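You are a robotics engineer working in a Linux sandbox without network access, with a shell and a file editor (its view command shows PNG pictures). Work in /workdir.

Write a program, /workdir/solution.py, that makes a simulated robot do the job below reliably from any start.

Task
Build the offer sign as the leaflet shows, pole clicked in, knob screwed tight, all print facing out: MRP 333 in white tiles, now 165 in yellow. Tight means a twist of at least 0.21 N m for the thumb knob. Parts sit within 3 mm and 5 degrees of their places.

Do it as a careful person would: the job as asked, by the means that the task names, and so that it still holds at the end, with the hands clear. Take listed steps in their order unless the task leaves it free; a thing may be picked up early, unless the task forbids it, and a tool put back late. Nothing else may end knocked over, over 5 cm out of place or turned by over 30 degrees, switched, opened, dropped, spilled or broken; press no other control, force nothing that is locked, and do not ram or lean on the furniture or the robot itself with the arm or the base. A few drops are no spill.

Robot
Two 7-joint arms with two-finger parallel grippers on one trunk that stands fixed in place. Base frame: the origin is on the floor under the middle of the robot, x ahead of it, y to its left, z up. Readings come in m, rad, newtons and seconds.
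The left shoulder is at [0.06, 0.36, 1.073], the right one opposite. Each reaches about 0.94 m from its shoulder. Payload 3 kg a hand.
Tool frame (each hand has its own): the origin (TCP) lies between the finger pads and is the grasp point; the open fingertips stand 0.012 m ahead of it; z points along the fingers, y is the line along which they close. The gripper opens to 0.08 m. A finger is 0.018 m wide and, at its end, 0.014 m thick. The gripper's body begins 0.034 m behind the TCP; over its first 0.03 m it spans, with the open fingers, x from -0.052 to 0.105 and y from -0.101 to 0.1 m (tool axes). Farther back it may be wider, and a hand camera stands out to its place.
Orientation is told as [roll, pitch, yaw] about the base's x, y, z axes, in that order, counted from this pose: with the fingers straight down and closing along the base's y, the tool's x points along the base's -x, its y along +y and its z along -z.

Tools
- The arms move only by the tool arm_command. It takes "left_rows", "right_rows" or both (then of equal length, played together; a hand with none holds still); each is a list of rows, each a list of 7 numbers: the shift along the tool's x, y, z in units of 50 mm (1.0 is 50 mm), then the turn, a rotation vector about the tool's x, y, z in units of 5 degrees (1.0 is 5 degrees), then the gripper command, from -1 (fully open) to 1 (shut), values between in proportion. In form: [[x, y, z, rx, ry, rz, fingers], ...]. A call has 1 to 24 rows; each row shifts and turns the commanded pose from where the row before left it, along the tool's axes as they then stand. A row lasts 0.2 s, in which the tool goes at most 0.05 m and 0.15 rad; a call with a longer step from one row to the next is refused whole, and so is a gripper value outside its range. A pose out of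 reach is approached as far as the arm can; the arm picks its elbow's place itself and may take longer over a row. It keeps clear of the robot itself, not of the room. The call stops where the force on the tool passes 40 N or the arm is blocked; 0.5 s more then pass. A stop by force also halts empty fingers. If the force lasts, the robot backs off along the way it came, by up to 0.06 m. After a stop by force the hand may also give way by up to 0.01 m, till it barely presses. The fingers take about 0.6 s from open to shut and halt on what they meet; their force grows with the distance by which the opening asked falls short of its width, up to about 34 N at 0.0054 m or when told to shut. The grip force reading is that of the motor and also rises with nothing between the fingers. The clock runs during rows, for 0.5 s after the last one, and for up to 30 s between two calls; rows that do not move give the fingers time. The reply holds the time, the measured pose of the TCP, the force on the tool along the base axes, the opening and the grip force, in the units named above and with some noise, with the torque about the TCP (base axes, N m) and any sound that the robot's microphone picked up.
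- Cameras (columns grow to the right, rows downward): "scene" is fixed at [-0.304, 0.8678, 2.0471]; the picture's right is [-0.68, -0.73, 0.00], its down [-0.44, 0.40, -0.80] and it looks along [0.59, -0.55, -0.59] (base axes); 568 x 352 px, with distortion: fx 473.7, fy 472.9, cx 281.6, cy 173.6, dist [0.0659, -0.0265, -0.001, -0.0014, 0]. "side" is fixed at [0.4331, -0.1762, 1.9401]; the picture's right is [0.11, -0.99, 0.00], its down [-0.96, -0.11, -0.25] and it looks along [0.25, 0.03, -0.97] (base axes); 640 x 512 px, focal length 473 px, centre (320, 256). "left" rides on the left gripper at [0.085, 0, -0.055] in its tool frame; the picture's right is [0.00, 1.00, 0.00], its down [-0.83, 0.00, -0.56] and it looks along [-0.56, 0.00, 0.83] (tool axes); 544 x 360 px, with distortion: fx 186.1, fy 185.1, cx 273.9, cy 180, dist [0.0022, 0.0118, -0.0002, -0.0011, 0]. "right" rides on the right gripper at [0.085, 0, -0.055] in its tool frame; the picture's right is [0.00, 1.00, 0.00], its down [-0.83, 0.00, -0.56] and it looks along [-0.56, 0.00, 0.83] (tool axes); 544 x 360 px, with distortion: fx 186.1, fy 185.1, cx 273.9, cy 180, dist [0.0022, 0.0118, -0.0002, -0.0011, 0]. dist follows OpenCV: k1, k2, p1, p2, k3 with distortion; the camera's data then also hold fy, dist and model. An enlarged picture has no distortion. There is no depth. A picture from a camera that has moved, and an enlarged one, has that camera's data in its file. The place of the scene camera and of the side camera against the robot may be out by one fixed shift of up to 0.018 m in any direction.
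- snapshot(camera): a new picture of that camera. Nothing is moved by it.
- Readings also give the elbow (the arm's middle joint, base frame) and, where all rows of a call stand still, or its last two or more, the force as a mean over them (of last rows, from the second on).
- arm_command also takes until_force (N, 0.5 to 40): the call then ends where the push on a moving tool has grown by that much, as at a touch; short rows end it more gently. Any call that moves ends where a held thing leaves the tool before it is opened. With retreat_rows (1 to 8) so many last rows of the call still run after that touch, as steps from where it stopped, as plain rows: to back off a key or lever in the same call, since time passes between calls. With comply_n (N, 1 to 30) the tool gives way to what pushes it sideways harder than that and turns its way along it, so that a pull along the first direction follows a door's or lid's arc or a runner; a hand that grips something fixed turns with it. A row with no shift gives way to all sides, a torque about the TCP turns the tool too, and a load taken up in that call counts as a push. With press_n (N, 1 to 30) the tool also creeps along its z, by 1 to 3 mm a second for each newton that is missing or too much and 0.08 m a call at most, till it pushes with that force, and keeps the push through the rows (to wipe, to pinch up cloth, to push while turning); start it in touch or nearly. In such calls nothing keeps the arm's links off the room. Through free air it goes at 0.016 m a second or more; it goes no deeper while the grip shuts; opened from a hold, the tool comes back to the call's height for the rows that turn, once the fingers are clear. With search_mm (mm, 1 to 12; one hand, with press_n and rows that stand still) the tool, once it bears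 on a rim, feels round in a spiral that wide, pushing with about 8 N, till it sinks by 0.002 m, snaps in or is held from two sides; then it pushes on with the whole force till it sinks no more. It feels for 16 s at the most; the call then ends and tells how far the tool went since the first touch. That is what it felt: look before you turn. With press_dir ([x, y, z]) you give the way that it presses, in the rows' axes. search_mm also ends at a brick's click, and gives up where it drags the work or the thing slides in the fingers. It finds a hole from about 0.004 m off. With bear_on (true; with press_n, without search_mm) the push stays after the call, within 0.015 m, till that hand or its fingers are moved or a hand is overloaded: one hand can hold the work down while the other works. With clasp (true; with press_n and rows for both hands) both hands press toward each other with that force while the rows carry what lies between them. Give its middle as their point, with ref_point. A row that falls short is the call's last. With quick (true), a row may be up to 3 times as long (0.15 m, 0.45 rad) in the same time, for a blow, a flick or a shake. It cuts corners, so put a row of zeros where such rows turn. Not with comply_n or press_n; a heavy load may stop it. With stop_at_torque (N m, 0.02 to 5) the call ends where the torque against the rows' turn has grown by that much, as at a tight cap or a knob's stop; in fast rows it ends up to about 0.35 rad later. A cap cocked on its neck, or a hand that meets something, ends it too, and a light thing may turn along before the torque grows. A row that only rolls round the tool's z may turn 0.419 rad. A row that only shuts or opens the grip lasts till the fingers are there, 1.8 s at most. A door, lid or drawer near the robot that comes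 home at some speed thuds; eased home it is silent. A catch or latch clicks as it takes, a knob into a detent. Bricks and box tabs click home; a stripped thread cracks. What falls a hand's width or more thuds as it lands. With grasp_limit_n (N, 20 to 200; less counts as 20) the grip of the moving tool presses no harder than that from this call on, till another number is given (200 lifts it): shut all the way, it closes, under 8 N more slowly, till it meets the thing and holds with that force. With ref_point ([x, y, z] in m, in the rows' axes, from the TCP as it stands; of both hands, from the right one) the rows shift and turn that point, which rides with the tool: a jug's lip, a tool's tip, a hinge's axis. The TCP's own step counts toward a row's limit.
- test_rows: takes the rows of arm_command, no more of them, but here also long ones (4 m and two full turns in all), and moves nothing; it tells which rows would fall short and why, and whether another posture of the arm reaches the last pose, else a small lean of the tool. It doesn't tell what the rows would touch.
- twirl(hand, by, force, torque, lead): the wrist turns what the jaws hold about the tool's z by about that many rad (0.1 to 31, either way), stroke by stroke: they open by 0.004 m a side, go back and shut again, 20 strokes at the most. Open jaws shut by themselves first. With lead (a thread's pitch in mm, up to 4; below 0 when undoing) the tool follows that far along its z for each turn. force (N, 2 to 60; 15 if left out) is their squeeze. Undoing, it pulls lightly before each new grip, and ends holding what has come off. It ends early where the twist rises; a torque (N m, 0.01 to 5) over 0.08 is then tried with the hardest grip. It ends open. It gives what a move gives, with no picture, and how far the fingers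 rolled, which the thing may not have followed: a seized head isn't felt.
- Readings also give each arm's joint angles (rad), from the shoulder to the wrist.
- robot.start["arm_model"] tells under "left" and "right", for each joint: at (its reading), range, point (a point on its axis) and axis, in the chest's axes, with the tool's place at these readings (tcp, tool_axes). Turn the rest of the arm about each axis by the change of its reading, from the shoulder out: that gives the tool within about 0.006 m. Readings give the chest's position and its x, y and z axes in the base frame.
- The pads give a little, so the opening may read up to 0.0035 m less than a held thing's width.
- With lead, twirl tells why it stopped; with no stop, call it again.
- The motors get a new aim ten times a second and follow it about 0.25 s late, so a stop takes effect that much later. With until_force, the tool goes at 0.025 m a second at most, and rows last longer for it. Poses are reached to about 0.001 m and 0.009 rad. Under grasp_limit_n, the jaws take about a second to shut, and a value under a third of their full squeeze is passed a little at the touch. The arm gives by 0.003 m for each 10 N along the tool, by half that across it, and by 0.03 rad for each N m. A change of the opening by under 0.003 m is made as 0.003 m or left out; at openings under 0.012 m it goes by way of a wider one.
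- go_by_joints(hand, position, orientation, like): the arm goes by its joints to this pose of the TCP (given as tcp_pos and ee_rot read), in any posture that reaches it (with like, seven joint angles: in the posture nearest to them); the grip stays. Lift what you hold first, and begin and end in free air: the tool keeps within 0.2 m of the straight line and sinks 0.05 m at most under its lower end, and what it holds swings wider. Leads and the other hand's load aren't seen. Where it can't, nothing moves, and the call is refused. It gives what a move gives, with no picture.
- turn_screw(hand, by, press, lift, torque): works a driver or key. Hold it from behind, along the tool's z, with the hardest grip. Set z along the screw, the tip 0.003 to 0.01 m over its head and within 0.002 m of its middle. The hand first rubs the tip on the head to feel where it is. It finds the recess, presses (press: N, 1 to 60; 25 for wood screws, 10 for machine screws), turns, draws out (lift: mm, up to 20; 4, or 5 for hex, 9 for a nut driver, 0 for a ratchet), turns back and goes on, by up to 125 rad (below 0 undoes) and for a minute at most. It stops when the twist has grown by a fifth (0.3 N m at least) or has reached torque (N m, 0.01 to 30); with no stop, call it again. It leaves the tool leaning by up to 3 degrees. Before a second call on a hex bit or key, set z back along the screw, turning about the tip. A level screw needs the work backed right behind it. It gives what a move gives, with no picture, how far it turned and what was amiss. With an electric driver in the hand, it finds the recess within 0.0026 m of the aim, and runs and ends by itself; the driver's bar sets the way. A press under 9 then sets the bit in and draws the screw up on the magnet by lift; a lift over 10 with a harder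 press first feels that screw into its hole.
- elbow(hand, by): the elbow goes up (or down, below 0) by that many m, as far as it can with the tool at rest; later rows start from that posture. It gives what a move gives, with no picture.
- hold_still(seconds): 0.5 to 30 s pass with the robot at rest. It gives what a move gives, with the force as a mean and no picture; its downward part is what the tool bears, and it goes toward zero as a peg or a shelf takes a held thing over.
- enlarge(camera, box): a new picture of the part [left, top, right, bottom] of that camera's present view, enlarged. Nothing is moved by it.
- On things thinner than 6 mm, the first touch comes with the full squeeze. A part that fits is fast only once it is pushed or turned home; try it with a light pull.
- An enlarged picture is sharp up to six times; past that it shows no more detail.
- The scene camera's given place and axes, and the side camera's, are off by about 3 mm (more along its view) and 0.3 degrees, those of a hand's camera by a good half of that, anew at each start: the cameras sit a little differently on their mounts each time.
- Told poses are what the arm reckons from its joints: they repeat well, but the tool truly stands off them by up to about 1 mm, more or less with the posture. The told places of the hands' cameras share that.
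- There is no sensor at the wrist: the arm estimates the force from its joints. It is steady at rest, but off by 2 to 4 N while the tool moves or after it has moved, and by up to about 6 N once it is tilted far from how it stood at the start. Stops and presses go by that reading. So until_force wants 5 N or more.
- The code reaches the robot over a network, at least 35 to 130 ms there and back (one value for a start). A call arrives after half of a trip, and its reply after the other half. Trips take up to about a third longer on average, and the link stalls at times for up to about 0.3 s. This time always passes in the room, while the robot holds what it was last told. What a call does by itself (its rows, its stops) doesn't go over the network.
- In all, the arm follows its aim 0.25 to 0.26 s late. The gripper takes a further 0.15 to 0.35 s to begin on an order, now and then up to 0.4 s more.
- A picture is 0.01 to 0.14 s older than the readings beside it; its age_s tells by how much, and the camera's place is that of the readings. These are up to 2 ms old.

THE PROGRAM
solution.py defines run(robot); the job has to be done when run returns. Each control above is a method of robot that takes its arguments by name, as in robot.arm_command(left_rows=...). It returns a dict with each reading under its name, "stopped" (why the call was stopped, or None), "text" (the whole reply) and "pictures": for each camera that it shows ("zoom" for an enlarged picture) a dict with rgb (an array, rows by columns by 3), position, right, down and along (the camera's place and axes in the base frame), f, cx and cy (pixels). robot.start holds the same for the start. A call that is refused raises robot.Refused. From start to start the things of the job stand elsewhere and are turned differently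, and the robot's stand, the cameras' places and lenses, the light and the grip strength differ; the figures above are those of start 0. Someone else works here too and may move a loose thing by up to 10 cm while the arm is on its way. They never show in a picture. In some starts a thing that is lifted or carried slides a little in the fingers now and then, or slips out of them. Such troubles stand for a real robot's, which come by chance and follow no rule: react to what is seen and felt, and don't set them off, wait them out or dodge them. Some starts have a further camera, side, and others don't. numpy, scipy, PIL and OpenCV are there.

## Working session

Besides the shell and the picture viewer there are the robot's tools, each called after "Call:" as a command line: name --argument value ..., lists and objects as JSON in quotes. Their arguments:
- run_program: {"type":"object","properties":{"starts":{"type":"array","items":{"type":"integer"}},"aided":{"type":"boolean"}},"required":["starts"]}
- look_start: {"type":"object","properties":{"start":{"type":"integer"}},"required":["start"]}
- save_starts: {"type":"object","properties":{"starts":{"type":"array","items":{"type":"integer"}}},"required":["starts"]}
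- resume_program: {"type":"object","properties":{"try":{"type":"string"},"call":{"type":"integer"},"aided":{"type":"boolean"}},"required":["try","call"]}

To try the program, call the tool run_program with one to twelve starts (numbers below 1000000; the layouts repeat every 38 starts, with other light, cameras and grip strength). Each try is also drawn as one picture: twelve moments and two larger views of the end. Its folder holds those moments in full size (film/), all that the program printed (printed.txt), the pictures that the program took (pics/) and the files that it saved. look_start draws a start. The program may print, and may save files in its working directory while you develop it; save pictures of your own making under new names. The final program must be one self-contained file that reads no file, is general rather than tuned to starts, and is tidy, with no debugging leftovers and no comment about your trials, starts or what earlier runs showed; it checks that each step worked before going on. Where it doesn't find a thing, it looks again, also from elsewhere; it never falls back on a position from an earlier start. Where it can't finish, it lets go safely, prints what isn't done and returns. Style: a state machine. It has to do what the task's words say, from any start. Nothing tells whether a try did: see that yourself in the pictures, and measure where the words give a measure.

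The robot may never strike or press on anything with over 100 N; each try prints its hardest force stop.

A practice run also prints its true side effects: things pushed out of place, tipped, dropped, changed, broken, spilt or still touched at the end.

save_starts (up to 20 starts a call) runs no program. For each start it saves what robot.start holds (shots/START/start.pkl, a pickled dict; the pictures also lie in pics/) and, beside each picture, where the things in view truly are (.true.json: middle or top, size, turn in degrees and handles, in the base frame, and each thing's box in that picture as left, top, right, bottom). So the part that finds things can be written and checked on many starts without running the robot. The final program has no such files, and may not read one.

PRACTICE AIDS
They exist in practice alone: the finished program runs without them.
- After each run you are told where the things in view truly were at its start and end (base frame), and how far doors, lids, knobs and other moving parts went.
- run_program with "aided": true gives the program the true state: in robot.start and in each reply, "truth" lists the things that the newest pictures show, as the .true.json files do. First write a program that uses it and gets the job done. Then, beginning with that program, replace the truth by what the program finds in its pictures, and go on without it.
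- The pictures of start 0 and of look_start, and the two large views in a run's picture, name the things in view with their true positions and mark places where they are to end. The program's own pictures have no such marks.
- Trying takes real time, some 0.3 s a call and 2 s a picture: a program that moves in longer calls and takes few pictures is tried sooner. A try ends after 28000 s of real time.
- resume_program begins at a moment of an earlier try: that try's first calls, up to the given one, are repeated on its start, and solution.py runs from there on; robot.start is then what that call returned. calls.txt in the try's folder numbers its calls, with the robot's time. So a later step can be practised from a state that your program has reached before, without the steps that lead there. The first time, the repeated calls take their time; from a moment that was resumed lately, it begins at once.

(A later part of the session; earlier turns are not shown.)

```bash
cd /workdir && grep -n "held thing left" -B6 -A62 runs/057_start287/log.txt | cut -c1-250; grep -n "CLICK LEFT" -A22 runs/057_start278/log.txt | cut -c1-160
```

```text
115-      o045 fit yellow tile 0.91 moved [-0.8 -0.1  0.1] 0.5deg  err [-0.2 -0.4  1.6] h0 tilt0 
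116-      o046 fit yellow tile 0.88 moved [ 0.1 -0.1 -0.2] 0.0deg  err [-0.1 -0.5  1.4] h0 tilt0 
117-#206 485s/536s grasp 
118-      gap 39.1
119-#214 493s/542s carry 
120-      way [[114, 23, 96], [347, -14, 169], [341, 60, 168]]
121:       left arm_command #215 ['stopped in row 7 (left hand): the held thing left the tool; '] [1.5, -1.2, -0.4] 0.0
122-      go failed left [ 641.3 -106.5 1043.6] miss [-65.7  42.  -14.3] 0.8deg spare 116 twist 90 swing [  0.3 -28.    0. ] q [0.46, 0.27, 0.29, 1.94, -0.66, 0.68, 1.19]
123:   SETBACK the left arm was stopped: stopped in row 7 (left hand): the held thing left the tool; the commanded pose is now the measured one 
124-#215 497s/547s recover 
125-#217 499s/549s search yellow tile
126-      o047 fit yellow tile 0.22 moved [-0.   3.  -1.2] 0.9deg  err [  1.2 -45.5  -0.8] h-1 tilt0 FAILED
127-      o048 fit yellow tile 0.20 moved [-0.6 -0.2 -5.3] 4.8deg  err [ -0.1 -57.4  -3.8] h3 tilt0 FAILED
128-      o049 tum01 far 3 0.64 0.63 0.63 0.62 at [592.4  -6.8 886.9] y [ 0.4 -0.  -0.9] z [-0.  1. -0.]  err [-0.6  0.2  0.9] h0 tilt90 6s
129-      o050 tum02 close 3 0.66 0.65 0.65 0.65 at [592.7  -7.  886.7] y [ 0.4  0.  -0.9] z [-0.  1.  0.]  err [-0.3 -0.   0.7] h0 tilt90 3s
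130-      look_round True 0.69  err [-0.2  0.   0.6] h1 tilt90
131-#231 526s/577s approach right yellow tile 6 lean 23 cost 8.18 -> station MAKESHIFT at [  0.  -11.7  30.5] y[0. 0. 1.] z[-0.  1. -0.] w60 put lean 0
132-      o051 fit yellow tile 0.87 moved [ 1.  -0.4  0.1] 0.7deg  err [ 0.8 -0.4  0.7] h0 tilt90 
133-      o052 fit yellow tile 0.87 moved [0.5 0.1 0.1] 0.4deg  err [ 1.3 -0.3  0.7] h0 tilt90 
134-#237 542s/587s grasp 
135-      gap 59.8
136-#245 551s/594s carry 
137-      way [[241, 9, 39], [231, -61, 71], [627, -73, 113], [820, -56, 26]]
138-#248 559s/605s align 
139-      o053 held yellow tile 1 0.87/0.87/0.44 moved [-0.3 -0.   0.2] 0.6deg  err [ 0.5 -0.1  0.3] h-0 tilt90
140-#255 565s/613s insert 
141-       right arm_command #256 ['stopped in row 4 (right hand): touch; the commanded pose now'] [0.7, -0.2, -0.2] 0.0598
142-      height 2.3 [ 0.7 -0.2 -0.2]
143-#256 566s/615s release 
144-#258 569s/617s approach right yellow tile 6 lean 46 cost 4.52 -> frame MAKESHIFT at [  0.  -12.6  59.5] y[-1.  0.  0.] z[ 0.   0.7 -0.7] w39 put lean 44
145-      o054 fit yellow tile 0.88 moved [-1.9 -0.4  0.9] 1.2deg  err [-1.4 -0.8  0.8] h-0 tilt90 
146-      o055 fit yellow tile 0.89 moved [ 0.   0.1 -0.4] 0.1deg  err [-1.4 -0.7  0.4] h-0 tilt90 
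147-#263 578s/624s grasp 
148-       right arm_command #269 ['stopped in row 8 (right hand): touch; the commanded pose now'] [0.0, 1.5, 0.9] 0.0486
149-      gap 38.8
150-#271 588s/632s carry 
151-      way [[792, -57, 36], [745, 16, 83], [714, -20, 149], [618, 46, 145], [467, 20, 110], [420, -28, 151], [341, 49, 161]]
152-#277 600s/646s align 
153-      o056 fit frame 0.41 moved [ 0.7 -1.   0.4] 0.6deg  err [ 0.9 -1.   0.7] h0 tilt0 
154-      o057 side 0.44 bias [0.8 0.2 0.1] span 345 slant 56 yaw -92
155-      o058 held yellow tile 2 0.56/0.57/0.55 moved [-0.2 -0.4  0.2] 1.8deg  err [ 1.5 -0.   1.1] h0 tilt1
156-#287 611s/658s insert 
157-      height 8.7 [ 0.5 -0.4  1.2]
158-#288 613s/660s release 
159-#290 615s/662s press_home 
160-#298 629s/670s verify 
161-      o059 fit frame 0.60 moved [ 1.4 -0.3  0. ] 0.6deg  err [ 1.9 -1.3  0.3] h-0 tilt0 
162-      o060 fit yellow tile 0.89 moved [-0.7  1.   0.8] 0.7deg  err [ 1.3 -0.8  1. ] h-1 tilt0 
163-      misfit 1.2 0.8 0.7
164-#299 629s/671s approach left yellow tile 5 lean 28 cost 1.06 -> frame
165-      o061 fit yellow tile 0.88 moved [-0.1 -0.2 -0.4] 0.2deg  err [ 0.1 -0.5  1.2] h0 tilt0 
166-      o062 fit yellow tile 0.88 moved [0.4 0.1 0.1] 0.2deg  err [ 0.5 -0.4  1.3] h0 tilt0 
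167-#306 640s/677s grasp 
168-      gap 39.1
169-#313 648s/683s carry 
170-      way [[-114, 24, 95], [-28, 87, 126], [359, -19, 151], [390, 62, 167]]
171-#316 656s/693s align 
172-      o063 fit frame 0.37 moved [-1.8  0.7 -0.2] 0.4deg  err [-0.1 -0.5  0.1] h-0 tilt0 
173-      o064 held yellow tile 1 0.86/0.86/0.67 moved [ 0.2 -0.2 -0.1] 0.5deg  err [-0.6 -0.6  1.3] h1 tilt0
174-#324 661s/699s insert 
175-      height 8.8 [ 2.9 -0.2  2.2]
176-#325 663s/701s release 
177-#327 666s/705s press_home 
178-#334 675s/714s verify 
179-      o065 fit frame 0.57 moved [ 1.9 -0.2 -1.2] 0.7deg  err [ 1.5 -0.7 -0.8] h0 tilt0 
180-      o066 fit yellow tile 0.89 moved [-2.2  0.7  1.2] 0.5deg  err [-0.2 -0.7  0.4] h1 tilt0 
181-      misfit 2.3 1.2 0.5
182-#335 675s/715s approach left white tile 3 lean 28 cost 1.06 -> frame
183-      o067 fit white tile 0.90 moved [-0.6  0.   0.1] 0.4deg  err [-0.4 -0.3  1.6] h0 tilt0 
184-      o068 fit white tile 0.82 moved [ 0.3  0.2 -0.1] 0.1deg  err [-0.1 -0.2  1.5] h0 tilt0 
185-#341 682s/720s grasp 
186:       left arm_command #345 ['stopped in row 4 (left hand): the held thing left the tool; '] [1.2, -1.6, -0.3] 0.0
187-   SETBACK the white tile did not come free 
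188-#345 687s/724s recover 
189-#347 689s/725s search white tile
190-      o069 fit white tile 0.23 moved [0.1 0.5 8.9] 0.6deg  err [ 117.5 -203.6  132.2] h1 tilt0 FAILED
191-      o070 fit white tile 0.90 moved [-0.9  0.6  0.3] 1.1deg  err [-0.7 -0.7  1.8] h0 tilt0 
192-#351 696s/730s approach left white tile 3 lean 42 cost 1.21 -> frame
193-      o071 fit white tile 0.88 moved [-0.7  0.5 -0.3] 0.4deg  err [-0.5 -0.9  1.3] h0 tilt0 
194-      o072 fit white tile 0.79 moved [ 0.2  0.4 -0. ] 0.2deg  err [-0.4 -0.5  1.3] h0 tilt0 
195-#357 702s/734s grasp 
196-      gap 28.6
197-#365 710s/740s carry 
198-      way [[-115, -36, 78], [-67, -9, 95], [-5, -6, 137], [294, 59, 216], [318, 82, 210]]
199-      go failed left [ 663.5  -83.3 1085.7] miss [-48.4 138.8 -26.9] 6.5deg spare 138 twist 90 swing [  1. -42.   0.] q [1.19, 0.49, -0.65, 1.58, 2.84, -0.58, -2.34]
200-   SETBACK the left arm fell short 
201-#370 720s/752s recover 
202-      replan False frame cost 2.65
203-#372 722s/754s carry 
204-      way [[179, 34, 182], [279, 69, 215], [318, 82, 210]]
205-      go failed left [ 663.5  -83.3 1085.7] miss [-43.2 119.1 -23.8] 6.6deg spare 138 twist 90 swing [  1. -42.   0.] q [1.18, 0.52, -0.62, 1.52, 2.84, -0.57, -2.31]
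206-   SETBACK the left arm fell short 
207-#375 726s/759s recover 
208-      replan False frame cost 5.05
209-#377 728s/761s carry 
210-      way [[199, 39, 186], [268, 69, 216], [318, 82, 210]]
211-      go failed left [ 663.5  -83.3 1085.7] miss [-38.4 108.2 -20.8] 6.9deg spare 138 twist 90 swing [  1. -42.   0.] q [1.18, 0.54, -0.62, 1.48, 2.83, -0.58, -2.29]
212-   SETBACK the left arm fell short 
213-#380 732s/765s recover 
214-      replan False frame cost 7.45
215-#382 734s/767s carry 
216-      way [[210, 44, 189], [278, 68, 216], [318, 82, 210]]
217-      go failed left [ 663.5  -83.3 1085.7] miss [-36.4 100.  -19.4] 6.9deg spare 138 twist 90 swing [  1. -42.   0.] q [1.17, 0.56, -0.61, 1.46, 2.84, -0.58, -2.28]
218-   SETBACK the left arm fell short 
219-#385 737s/772s recover 
220-      replan False frame cost 9.85
221-#387 740s/774s carry 
222-      way [[218, 46, 190], [252, 58, 229], [318, 82, 210]]
223-      go failed left [ 663.5  -83.3 1085.7] miss [-35.2  95.3 -13.6] 7.4deg spare 138 twist 90 swing [  1. -42.   0.] q [1.18, 0.56, -0.61, 1.45, 2.83, -0.57, -2.26]
224-   SETBACK the left arm fell short 
225-#390 743s/779s recover 
226-      replan False frame cost 12.25
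227-#392 745s/781s carry 
228-      way [[223, 47, 196], [280, 73, 222], [318, 82, 210]]
229-      go failed left [ 663.5  -83.3 1085.7] miss [-31.2  88.1 -11.5] 8.0deg spare 138 twist 90 swing [  1. -42.   0.] q [1.16, 0.57, -0.59, 1.42, 2.83, -0.58, -2.27]
230-   SETBACK the left arm fell short 
231-#395 749s/786s recover 
232-      replan False frame cost 14.65
233-#397 751s/788s carry 
234-      way [[230, 50, 198], [273, 66, 222], [318, 82, 210]]
235-      go failed left [ 663.5  -83.3 1085.7] miss [-30.9  82.5  -9.9] 8.3deg spare 138 twist 90 swing [  1. -42.   0.] q [1.17, 0.57, -0.59, 1.41, 2.82, -0.57, -2.25]
236-   SETBACK the left arm fell short 
237-#400 755s/793s recover 
238-      replan False frame cost 17.05
239-#402 757s/796s carry 
240-      way [[235, 52, 200], [275, 66, 223], [318, 82, 210]]
241-      go failed left [ 663.5  -83.3 1085.7] miss [-28.8  77.6  -8.3] 8.7deg spare 138 twist 90 swing [  1. -42.   0.] q [1.16, 0.58, -0.58, 1.39, 2.82, -0.58, -2.24]
242-   SETBACK the left arm fell short 
243-#405 761s/800s recover 
244-      replan False frame cost 19.45
245-#407 763s/803s carry 
246-      way [[240, 53, 201], [278, 67, 224], [318, 82, 210]]
247-      go failed left [ 663.5  -83.3 1085.7] miss [-28.   73.1  -6.9] 8.8deg spare 138 twist 90 swing [  1. -42.   0.] q [1.15, 0.59, -0.58, 1.37, 2.82, -0.58, -2.24]
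248-   SETBACK the left arm fell short 
65:   CLICK LEFT OUT
66-#111 194s/217s release 
67-#114 197s/221s approach left pole  lean 10 cost 1.15 -> foot
68-      o029 fit pole 0.77 moved [ 1.7 -0.1  0.1] 0.6deg  err [ 2.  -0.2 -1.9] h-0 tilt0 
69-      o030 fit pole 0.71 moved [1. 0. 0.] 0.2deg  err [ 3.  -0.2 -1.9] h-0 tilt0 
70-#121 212s/231s grasp 
71-      gap 16.0
72-#127 219s/236s carry 
73-      way [[293, 16, 211], [293, 13, 221]]
74-#128 220s/238s align 
75-      o031 fit foot 0.60 moved [0.1 0.3 0. ] 0.2deg  err [-0.6  0.1 -0.4] h-0 tilt0 
76-      o032 side 0.47 bias [ 0.6 -0.2 -1. ] span 289 slant 68 yaw 65
77-      o033 held pole 2 0.64/0.64/0.63 moved [-2.2  0.4  1.3] 0.9deg  err [ 0.1 -0.2  0.2] h-1 tilt1
78-#138 232s/250s insert 
79-      height 1.3 [0.5 0.6 9.2]
80-#139 236s/255s click 
81-       left arm_command #140 ['heard: snap'] [2.8, 1.8, 28.2] 0.016
82-      press 30 {} [ 0.9  0.6 -1.3] ["left joints allow a turn about the tool's z of: [4.189, -1.92]", 'heard: snap']
83-#142 240s/260s release 
84-#144 243s/262s verify 
85-      o034 fit foot 0.58 moved [0.1 0.4 0. ] 0.0deg  err [ 0.5  0.5 -0.3] h-1 tilt0 
86-      o035 fit pole 0.69 moved [ 0.3 -0.1  0.3] 0.8deg  err [ 0.8  0.4 -0.7] h-1 tilt0 
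87-      misfit 0.3 0.3 0.8
```

View /workdir/runs/057_start287/film.png

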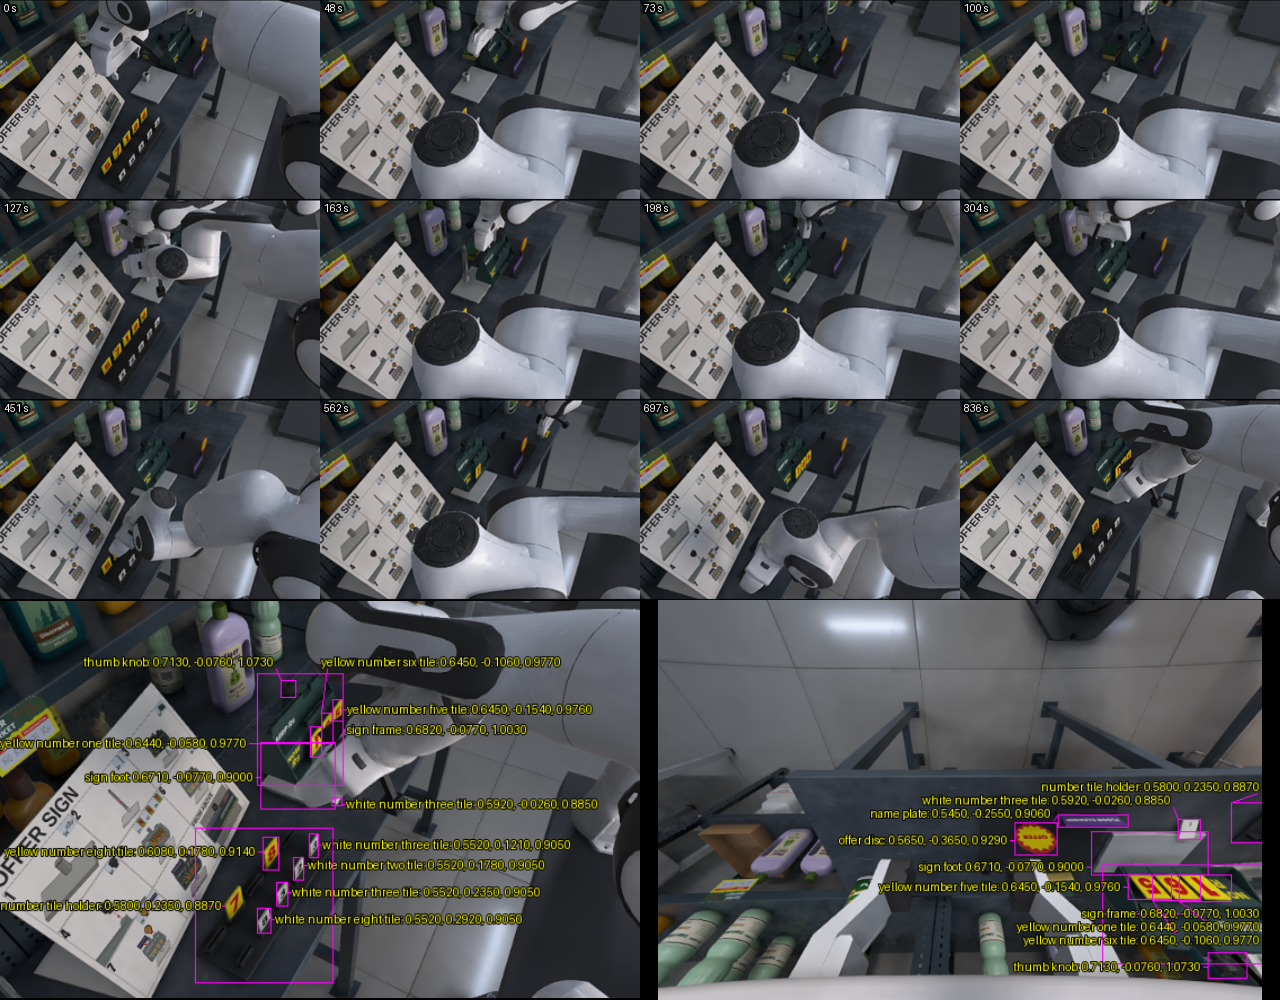

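```bash
cd /workdir && ls && wc -l src/* && cat src/50_arm.py
```

```text
build.py
dev
ed.py
final_051.py
final_054.py
mkres.py
mont.py
pics
runs
shots
solution.py
src
src_029
src_031
src_032
src_033
src_034
src_034a
src_036
src_038
src_039
src_040
src_044
src_047
src_048
src_050
src_054
start0
tab.py
v
    13 src/00_head.py
    99 src/10_geometry.py
   173 src/20_shape.py
   222 src/30_parts.py
   341 src/40_vision.py
   164 src/43_fallen.py
    44 src/45_digits.py
   314 src/50_arm.py
   324 src/60_world.py
    99 src/65_grips.py
   283 src/67_plans.py
   345 src/70_eyes.py
   515 src/90_job.py
  2936 total


# ---------------------------------------------------------------------------
# The arms: reach, motion, grip and the hands' cameras.
# ---------------------------------------------------------------------------

class Setback(Exception):
    """A step did not go as it should."""


class NoWay(Setback):
    """An arm cannot get to where it is wanted."""


class Bump(Setback):
    """An arm has met something where its way should have been free."""


DOWN = np.diag([-1.0, 1.0, -1.0, 1.0])
FULL_OPENING, RELEASE = 0.08, 9 * MM
STIFFNESS, WARY_TOUCH, SINKING_STRIDE = 2000.0, 18, 14 * MM
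LONGEST_ROW = 0.049, 0.148
SIGHT = 20 * DEG
WRIST_LENGTH, WRIST_OFFSET, UPPER_ARM, FOREARM, ELBOW_CRANK = 0.207, 0.088, 0.3266, 0.3928, 0.215
TWIST_MIDDLE, TWIST_RANGE, MOST_ACROSS, MOST_COCK = 45 * DEG, 155 * DEG, 62 * DEG, 30 * DEG


def camera_pose(picture):
    pose = shift(*picture["position"])
    pose[:3, :3] = Rotation.from_matrix(np.c_[picture["right"], picture["down"], picture["along"]]).as_matrix()
    return pose


def swing_of(pose):
    """Rotation vector that swings the fingers from straight down to where they point."""
    return unit(np.cross(-EZ, pose[:3, 2])) * math.acos(min(1.0, max(-1.0, -pose[2, 2])))


class Arm:
    def __init__(self, robot, side):
        start = robot.start
        self.robot, self.side = robot, side
        self.handedness = 1 if side == "left" else -1
        self.shoulder = np.array(start["chest position"]) + np.array(start["arm_model"][side]["point"][0])
        self.heard_snap, self.wary, self.grip, self.failures = False, False, None, []
        self.read(start)
        self.aim, self.opening, self.easy_posture = self.pose, FULL_OPENING, self.joints
        picture = start["pictures"][side]
        self.told_mount = self.mount = invert(self.pose) @ camera_pose(picture)
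        self.focal, self.centre = picture["f"], np.array([picture["cx"], picture["cy"]])
        self.picture_size = np.array(picture["rgb"].shape[1::-1])
        self.white = (1.0, 1.0, 1.0)
        self.rest = shift(0.38, self.handedness * 0.5, 1.16) @ DOWN

    def read(self, reply):
        side = self.side
        self.pose = shift(*reply[side + "_tcp_pos"]) @ DOWN
        self.pose[:3, :3] = Rotation.from_euler("xyz", reply[side + "_ee_rot"]).as_matrix() @ DOWN[:3, :3]
        self.gap, self.force = reply[side + "_finger_gap"], np.array(reply[side + "_wrist_force"])
        self.joints = list(reply[side + "_joint angles"])
        self.heard_snap |= any(line.startswith("heard") and ("snap" in line or "click" in line)
                               for line in reply.get("text", "").splitlines())
        return reply

    def call(self, control, **arguments):
        try:
            return getattr(self.robot, control)(**arguments)
        except self.robot.Refused as refusal:
            raise Setback(f"{control} was refused: {refusal}") from None

    # Reach.  The first five also take stacks of poses.

    def wrist(self, pose):
        """The wrist's two joints: the one on the tool's axis, and the one that the forearm holds."""
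        axis = pose[..., :3, 2]
        roll = pose[..., :3, 3] - WRIST_LENGTH * axis
        out = roll - self.shoulder
        return roll, roll - WRIST_OFFSET * unit(out - axis * np.sum(out * axis, axis=-1, keepdims=True))

    def spare_reach(self, pose):
        return UPPER_ARM + FOREARM - np.linalg.norm(self.wrist(pose)[1] - self.shoulder, axis=-1)

    def bearing(self, pose):
        out = pose[..., :3, 3] - WRIST_LENGTH * pose[..., :3, 2] - self.shoulder
        return np.arctan2(out[..., 1], out[..., 0])

    def twist(self, pose):
        """How far the last joint stands from the middle of its range."""
        yaw = np.arctan2(-pose[..., 1, 0] - pose[..., 0, 1], pose[..., 1, 1] - pose[..., 0, 0])
        return wrapped(yaw - self.bearing(pose) + self.handedness * TWIST_MIDDLE)

    def cock(self, pose):
        """How far the fingers point above the line of the forearm.  It counts for less if they also point aside."""
        out, axis = self.wrist(pose)[1] - self.shoulder, pose[..., :3, 2]
        span, level = np.linalg.norm(out, axis=-1), unit(out * (1, 1, 0))
        droop = np.arccos(np.clip((FOREARM ** 2 + span ** 2 - UPPER_ARM ** 2) / (2 * FOREARM * span), -1, 1))
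        forearm = np.arcsin(out[..., 2] / span) - droop - math.atan(ELBOW_CRANK)
        fingers = np.arctan2(np.sum(axis * level, axis=-1), -axis[..., 2]) - math.pi / 2
        return fingers - forearm - 0.4 * abs(np.cross(axis, level)[..., 2])

    def reaches(self, pose, spare=0.012):
        across = -self.handedness * self.bearing(pose)
        return self.spare_reach(pose) > spare and abs(self.twist(pose)) < TWIST_RANGE and across < MOST_ACROSS

    def within_reach(self, pose, spare=0.02):
        """The pose, drawn level toward the shoulder as far as need be."""
        inward = unit((self.shoulder - pose[:3, 3]) * (1, 1, 0))
        for _ in range(6):
            pose = nudged(pose, inward * max(spare - self.spare_reach(pose), 0))
        return pose

    def forearm(self, pose):
        """Centres of balls that cover the wrist and the forearm, which bulges to the left."""
        roll, bend = self.wrist(pose)
        for _ in range(2):
            span = min(float(np.linalg.norm(bend - self.shoulder)), UPPER_ARM + FOREARM - 1e-4)
            out = unit(bend - self.shoulder)
            along = (UPPER_ARM ** 2 - FOREARM ** 2 + span ** 2) / (2 * span)
            elbow = self.shoulder + out * along + unit(EZ - out * out[2]) * math.sqrt(max(UPPER_ARM ** 2 - along ** 2, 0))
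            ahead = unit(bend - elbow)
            ahead = unit(ahead - ELBOW_CRANK * unit(EZ - ahead * ahead[2]))
            left = unit(np.cross(ahead, pose[:3, 2]))
            left *= math.copysign(1, left @ np.cross(EZ, ahead))
            bend = roll - WRIST_OFFSET * np.cross(pose[:3, 2], left)
        balls = np.array([(0, 0), (0, 0.07), (0.09, 0.06), (0.16, 0.04), (0.23, 0), (0.3, 0)])
        return np.vstack([roll, bend + balls @ (-ahead, left)])

    # Motion

    def turning(self, start, end):
        """A bound on the angle that the tool turns through on its way."""
        yaws = [self.twist(pose) + self.bearing(pose) for pose in (start, end)]
        swing = float(np.linalg.norm(swing_of(end) - swing_of(start)))
        return swing + abs(yaws[1] - yaws[0]) + 0.3 * abs(self.bearing(end) - self.bearing(start))

    def length(self, start, end):
        """A bound on how far a point of the hand goes on its way."""
        return distance(start, end) + 0.13 * self.turning(start, end)

    def path(self, start, end, shares):
        """Poses on the straight way; the tool turns the way round that its last joint allows."""
        swings, twists = (swing_of(start), swing_of(end)), (self.twist(start), self.twist(end))
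        poses = []
        for share in shares:
            pose = shift(*start[:3, 3] + (end[:3, 3] - start[:3, 3]) * share)
            pose = pose @ turn(swings[0] + (swings[1] - swings[0]) * share)
            twist = twists[0] + (twists[1] - twists[0]) * share
            poses.append(pose @ turn(EZ, twist - self.twist(pose @ DOWN)) @ DOWN)
        return poses

    def follow(self, poses, touch=None, **options):
        """Runs through the poses, one in each row, or up to a touch of so many newtons.  Gives the last reply."""
        grip = 1 - 2 * self.opening / FULL_OPENING
        if touch:
            options["until_force"] = touch
        for first in range(0, len(poses), 24):
            batch = poses[first:first + 24]
            steps = [invert(start) @ end for start, end in zip([self.aim, *batch], batch)]
            rows = [[*step[:3, 3] / 0.05, *rotation_between(np.eye(4), step) / (5 * DEG), grip] for step in steps]
            reply = self.read(self.call("arm_command", **{self.side + "_rows": np.array(rows).tolist()}, **options))
            self.aim = batch[-1]
            halted = reply["stopped"] or not near(self.pose, self.aim, 8 * MM, 1.3 * DEG)
            if halted or not near(self.pose, self.aim, 2 * MM, DEG):
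                self.aim = self.pose
            if halted:
                break
        return reply

    def move(self, goal, stride, touch):
        """Goes by a straight line, easing in and out.  Downward it goes slowly, since nothing below can give way."""
        rows = max(distance(self.aim, goal) / stride, self.turning(self.aim, goal) / 0.125, (self.aim - goal)[2, 3] / SINKING_STRIDE)
        for rows in rows * np.array([1, 1.5, 3]):
            eased = rows > 1.5 and stride > 0.01
            speeds = np.r_[0.5, np.ones(math.ceil(rows - 1)), 0.5] if eased else np.ones(math.ceil(rows + 1e-9))
            poses = self.path(self.aim, goal, np.cumsum(speeds) / speeds.sum())
            if all(near(*step, *LONGEST_ROW) for step in zip([self.aim, *poses], poses)):
                break
        return self.follow(poses, touch)

    def go(self, *goals, stride=0.04, touch=None):
        """A move through free air, from goal to goal; it has to arrive.  After a bump it is slow and ends at a touch."""
        for goal in goals:
            slack = 1 if goal is goals[-1] else 2.5
            for _ in range(3):
                self.lift_elbow()
                stopped = self.move(goal, stride, touch or WARY_TOUCH * self.wary)["stopped"]
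                if stopped:
                    bumped = "left the tool" not in stopped
                    self.wary |= bumped
                    raise (Bump if bumped else Setback)(f"the {self.side} arm was stopped: {stopped}")
                if near(self.pose, goal, slack * 4 * MM, slack * 2.5 * DEG):
                    break
            else:
                raise NoWay(f"the {self.side} arm fell short")

    def lift_elbow(self):
        """Raises the elbow if it has swung far out to the side."""
        if abs(math.sin(self.joints[1]) * math.sin(self.joints[2])) > 0.6:
            with suppress(Setback):
                self.read(self.call("elbow", hand=self.side, by=0.2))

    def contorted(self):
        return max(abs(angle) for angle in self.joints[:6:2]) > 1.9

    def unwind(self):
        """From near its rest, goes there by its joints and takes up its usual posture, if it can."""
        with suppress(Setback):
            self.read(self.call("go_by_joints", hand=self.side, position=self.rest[:3, 3].tolist(),
                                orientation=[0.0, 0.0, 0.0], like=self.easy_posture))
        self.aim = self.pose

    def creep(self, move, touch=None, stride=0.004):
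        """Shifts the tool slowly.  Gives whether it was stopped."""
        rows = math.ceil(np.linalg.norm(move) / stride + 1e-9)
        poses = [nudged(self.aim, np.array(move) * (row + 1) / rows) for row in range(rows)]
        return bool(self.follow(poses, touch)["stopped"])

    def settle(self, goal, point=(0, 0, 0), within=0.35 * MM):
        """Trims the pose until the point, given in tool axes, is where the goal puts it."""
        for _ in range(5):
            rotation = rotation_between(self.pose, goal)
            askew = np.linalg.norm(rotation) > 0.6 * DEG
            if not askew and np.linalg.norm(carry(goal, point) - carry(self.pose, point)) < within:
                break
            rotation = rotation * askew
            miss = carry(goal, point) - carry(nudged(self.pose, rotation=rotation), point)
            self.go(nudged(self.aim, miss, rotation), stride=0.008)

    def press(self, force, **options):
        """Presses straight down with so many newtons and keeps the push."""
        self.follow([self.aim] * 10, press_n=force, press_dir=(self.pose[:3, :3].T @ -EZ).tolist(), **options)

    def ease(self):
        """Takes back the push that the tool bears down with."""
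        for _ in range(3):
            if self.force[2] < 5:
                break
            self.follow([raised(self.aim, self.force[2] / STIFFNESS)])
        self.aim = self.pose

    def rise(self, height=0.028):
        self.go(self.within_reach(raised(self.aim, height), 0.003), stride=0.012)

    def set_opening(self, opening):
        if opening != self.opening:
            self.opening = opening
            self.follow([self.aim])

    def open_a_little(self):
        self.set_opening(min(self.gap + RELEASE, FULL_OPENING))

    def empty(self):
        return self.gap < 1.5 * MM

    def holds(self):
        """Whether the fingers stand as far apart as their grip wants."""
        return abs(self.gap - self.grip.width) < min(2.5 * MM, self.grip.width / 2)

    def twirl(self, angle, squeeze, torque):
        """Screws in what is between the fingers and ends open.  Gives whether the torque was reached."""
        reply = self.read(self.call("twirl", hand=self.side, by=angle, force=squeeze, torque=torque, lead=THREAD_PITCH))
        self.aim, self.opening = self.pose, self.gap
        return "rose to the torque" in (reply["stopped"] or "")

    # Camera

    def camera(self, pose=None):
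        return (self.pose if pose is None else pose) @ self.mount

    def picture(self, left, top, right, bottom):
        """An enlarged View of a part of the camera's picture."""
        box = [int(round(value)) for value in (left, top, right, bottom)]
        picture = self.call("enlarge", camera=self.side, box=box)["pictures"]["zoom"]
        self.pose = camera_pose(picture) @ invert(self.told_mount)
        blockers = [(finger_shape(round(self.gap / MM)), self.pose)]
        return View(picture["rgb"], self.camera(), picture["f"], (picture["cx"], picture["cy"]), blockers, self.white)

    def viewpoint(self, target, span, slant, yaw):
        """The pose from which the camera, slanted from the upright, has the target so far ahead."""
        pose = turn(EZ, yaw) @ turn(EY, SIGHT - slant) @ DOWN
        return nudged(pose, target - carry(pose, self.mount[:3, 3] + span * np.array([-math.sin(SIGHT), 0, math.cos(SIGHT)])))

    def faces(self, points):
        """Whether most of the points lie within the camera's picture."""
        local = carry(invert(self.camera()), points)
        return np.mean((self.focal * abs(local[:, :2]) < local[:, 2:] * self.picture_size / 2).all(axis=1)) > 0.7

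    def look_at(self, points, margin=6 * MM, most=6.0):
        """The closest View that shows the points."""
        local = carry(invert(self.camera()), points)
        depth = np.maximum(local[:, 2:], 0.02)
        pixels, margin = self.centre + self.focal * local[:, :2] / depth, self.focal * margin / depth
        low = np.clip((pixels - margin).min(axis=0), 0, self.picture_size)
        high = np.clip((pixels + margin).max(axis=0), 0, self.picture_size)
        half = self.picture_size / 2 * max(((high - low) / self.picture_size).max(), 1 / most)
        middle = np.clip((low + high) / 2, half, self.picture_size - half)
        return self.picture(*(middle - half), *(middle + half))

    def calibrate(self):
        """Finds how the camera truly sits on the hand, and its white, from the look of the fingers."""
        marks = finger_marks(self.gap)
        views = [self.look_at(carry(self.pose, half), 9 * MM) for half in np.split(marks.points, 2)]
        for view in views:
            view.blockers = []
        camera = views[0].camera
        match = fit(marks, self.pose, views, freedoms(camera, (3, 3, 5), (0.3, 0.3, 0.3)), pivot=camera[:3, 3], tries=20)
        if match.score < 0.6:
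            return False
        self.mount = invert(match.pose) @ camera
        backs = [[(8.8 * MM, side * (self.gap / 2 + 12 * MM), z * MM) for z in range(-3, 7)] for side in (-1, 1)]
        white = np.median([view.sample(view.rgb, view.project(carry(match.pose, back))[0])
                           for view, back in zip(views, backs)], axis=(0, 1))
        self.white = np.maximum(white, 40) / 190
        return True
```

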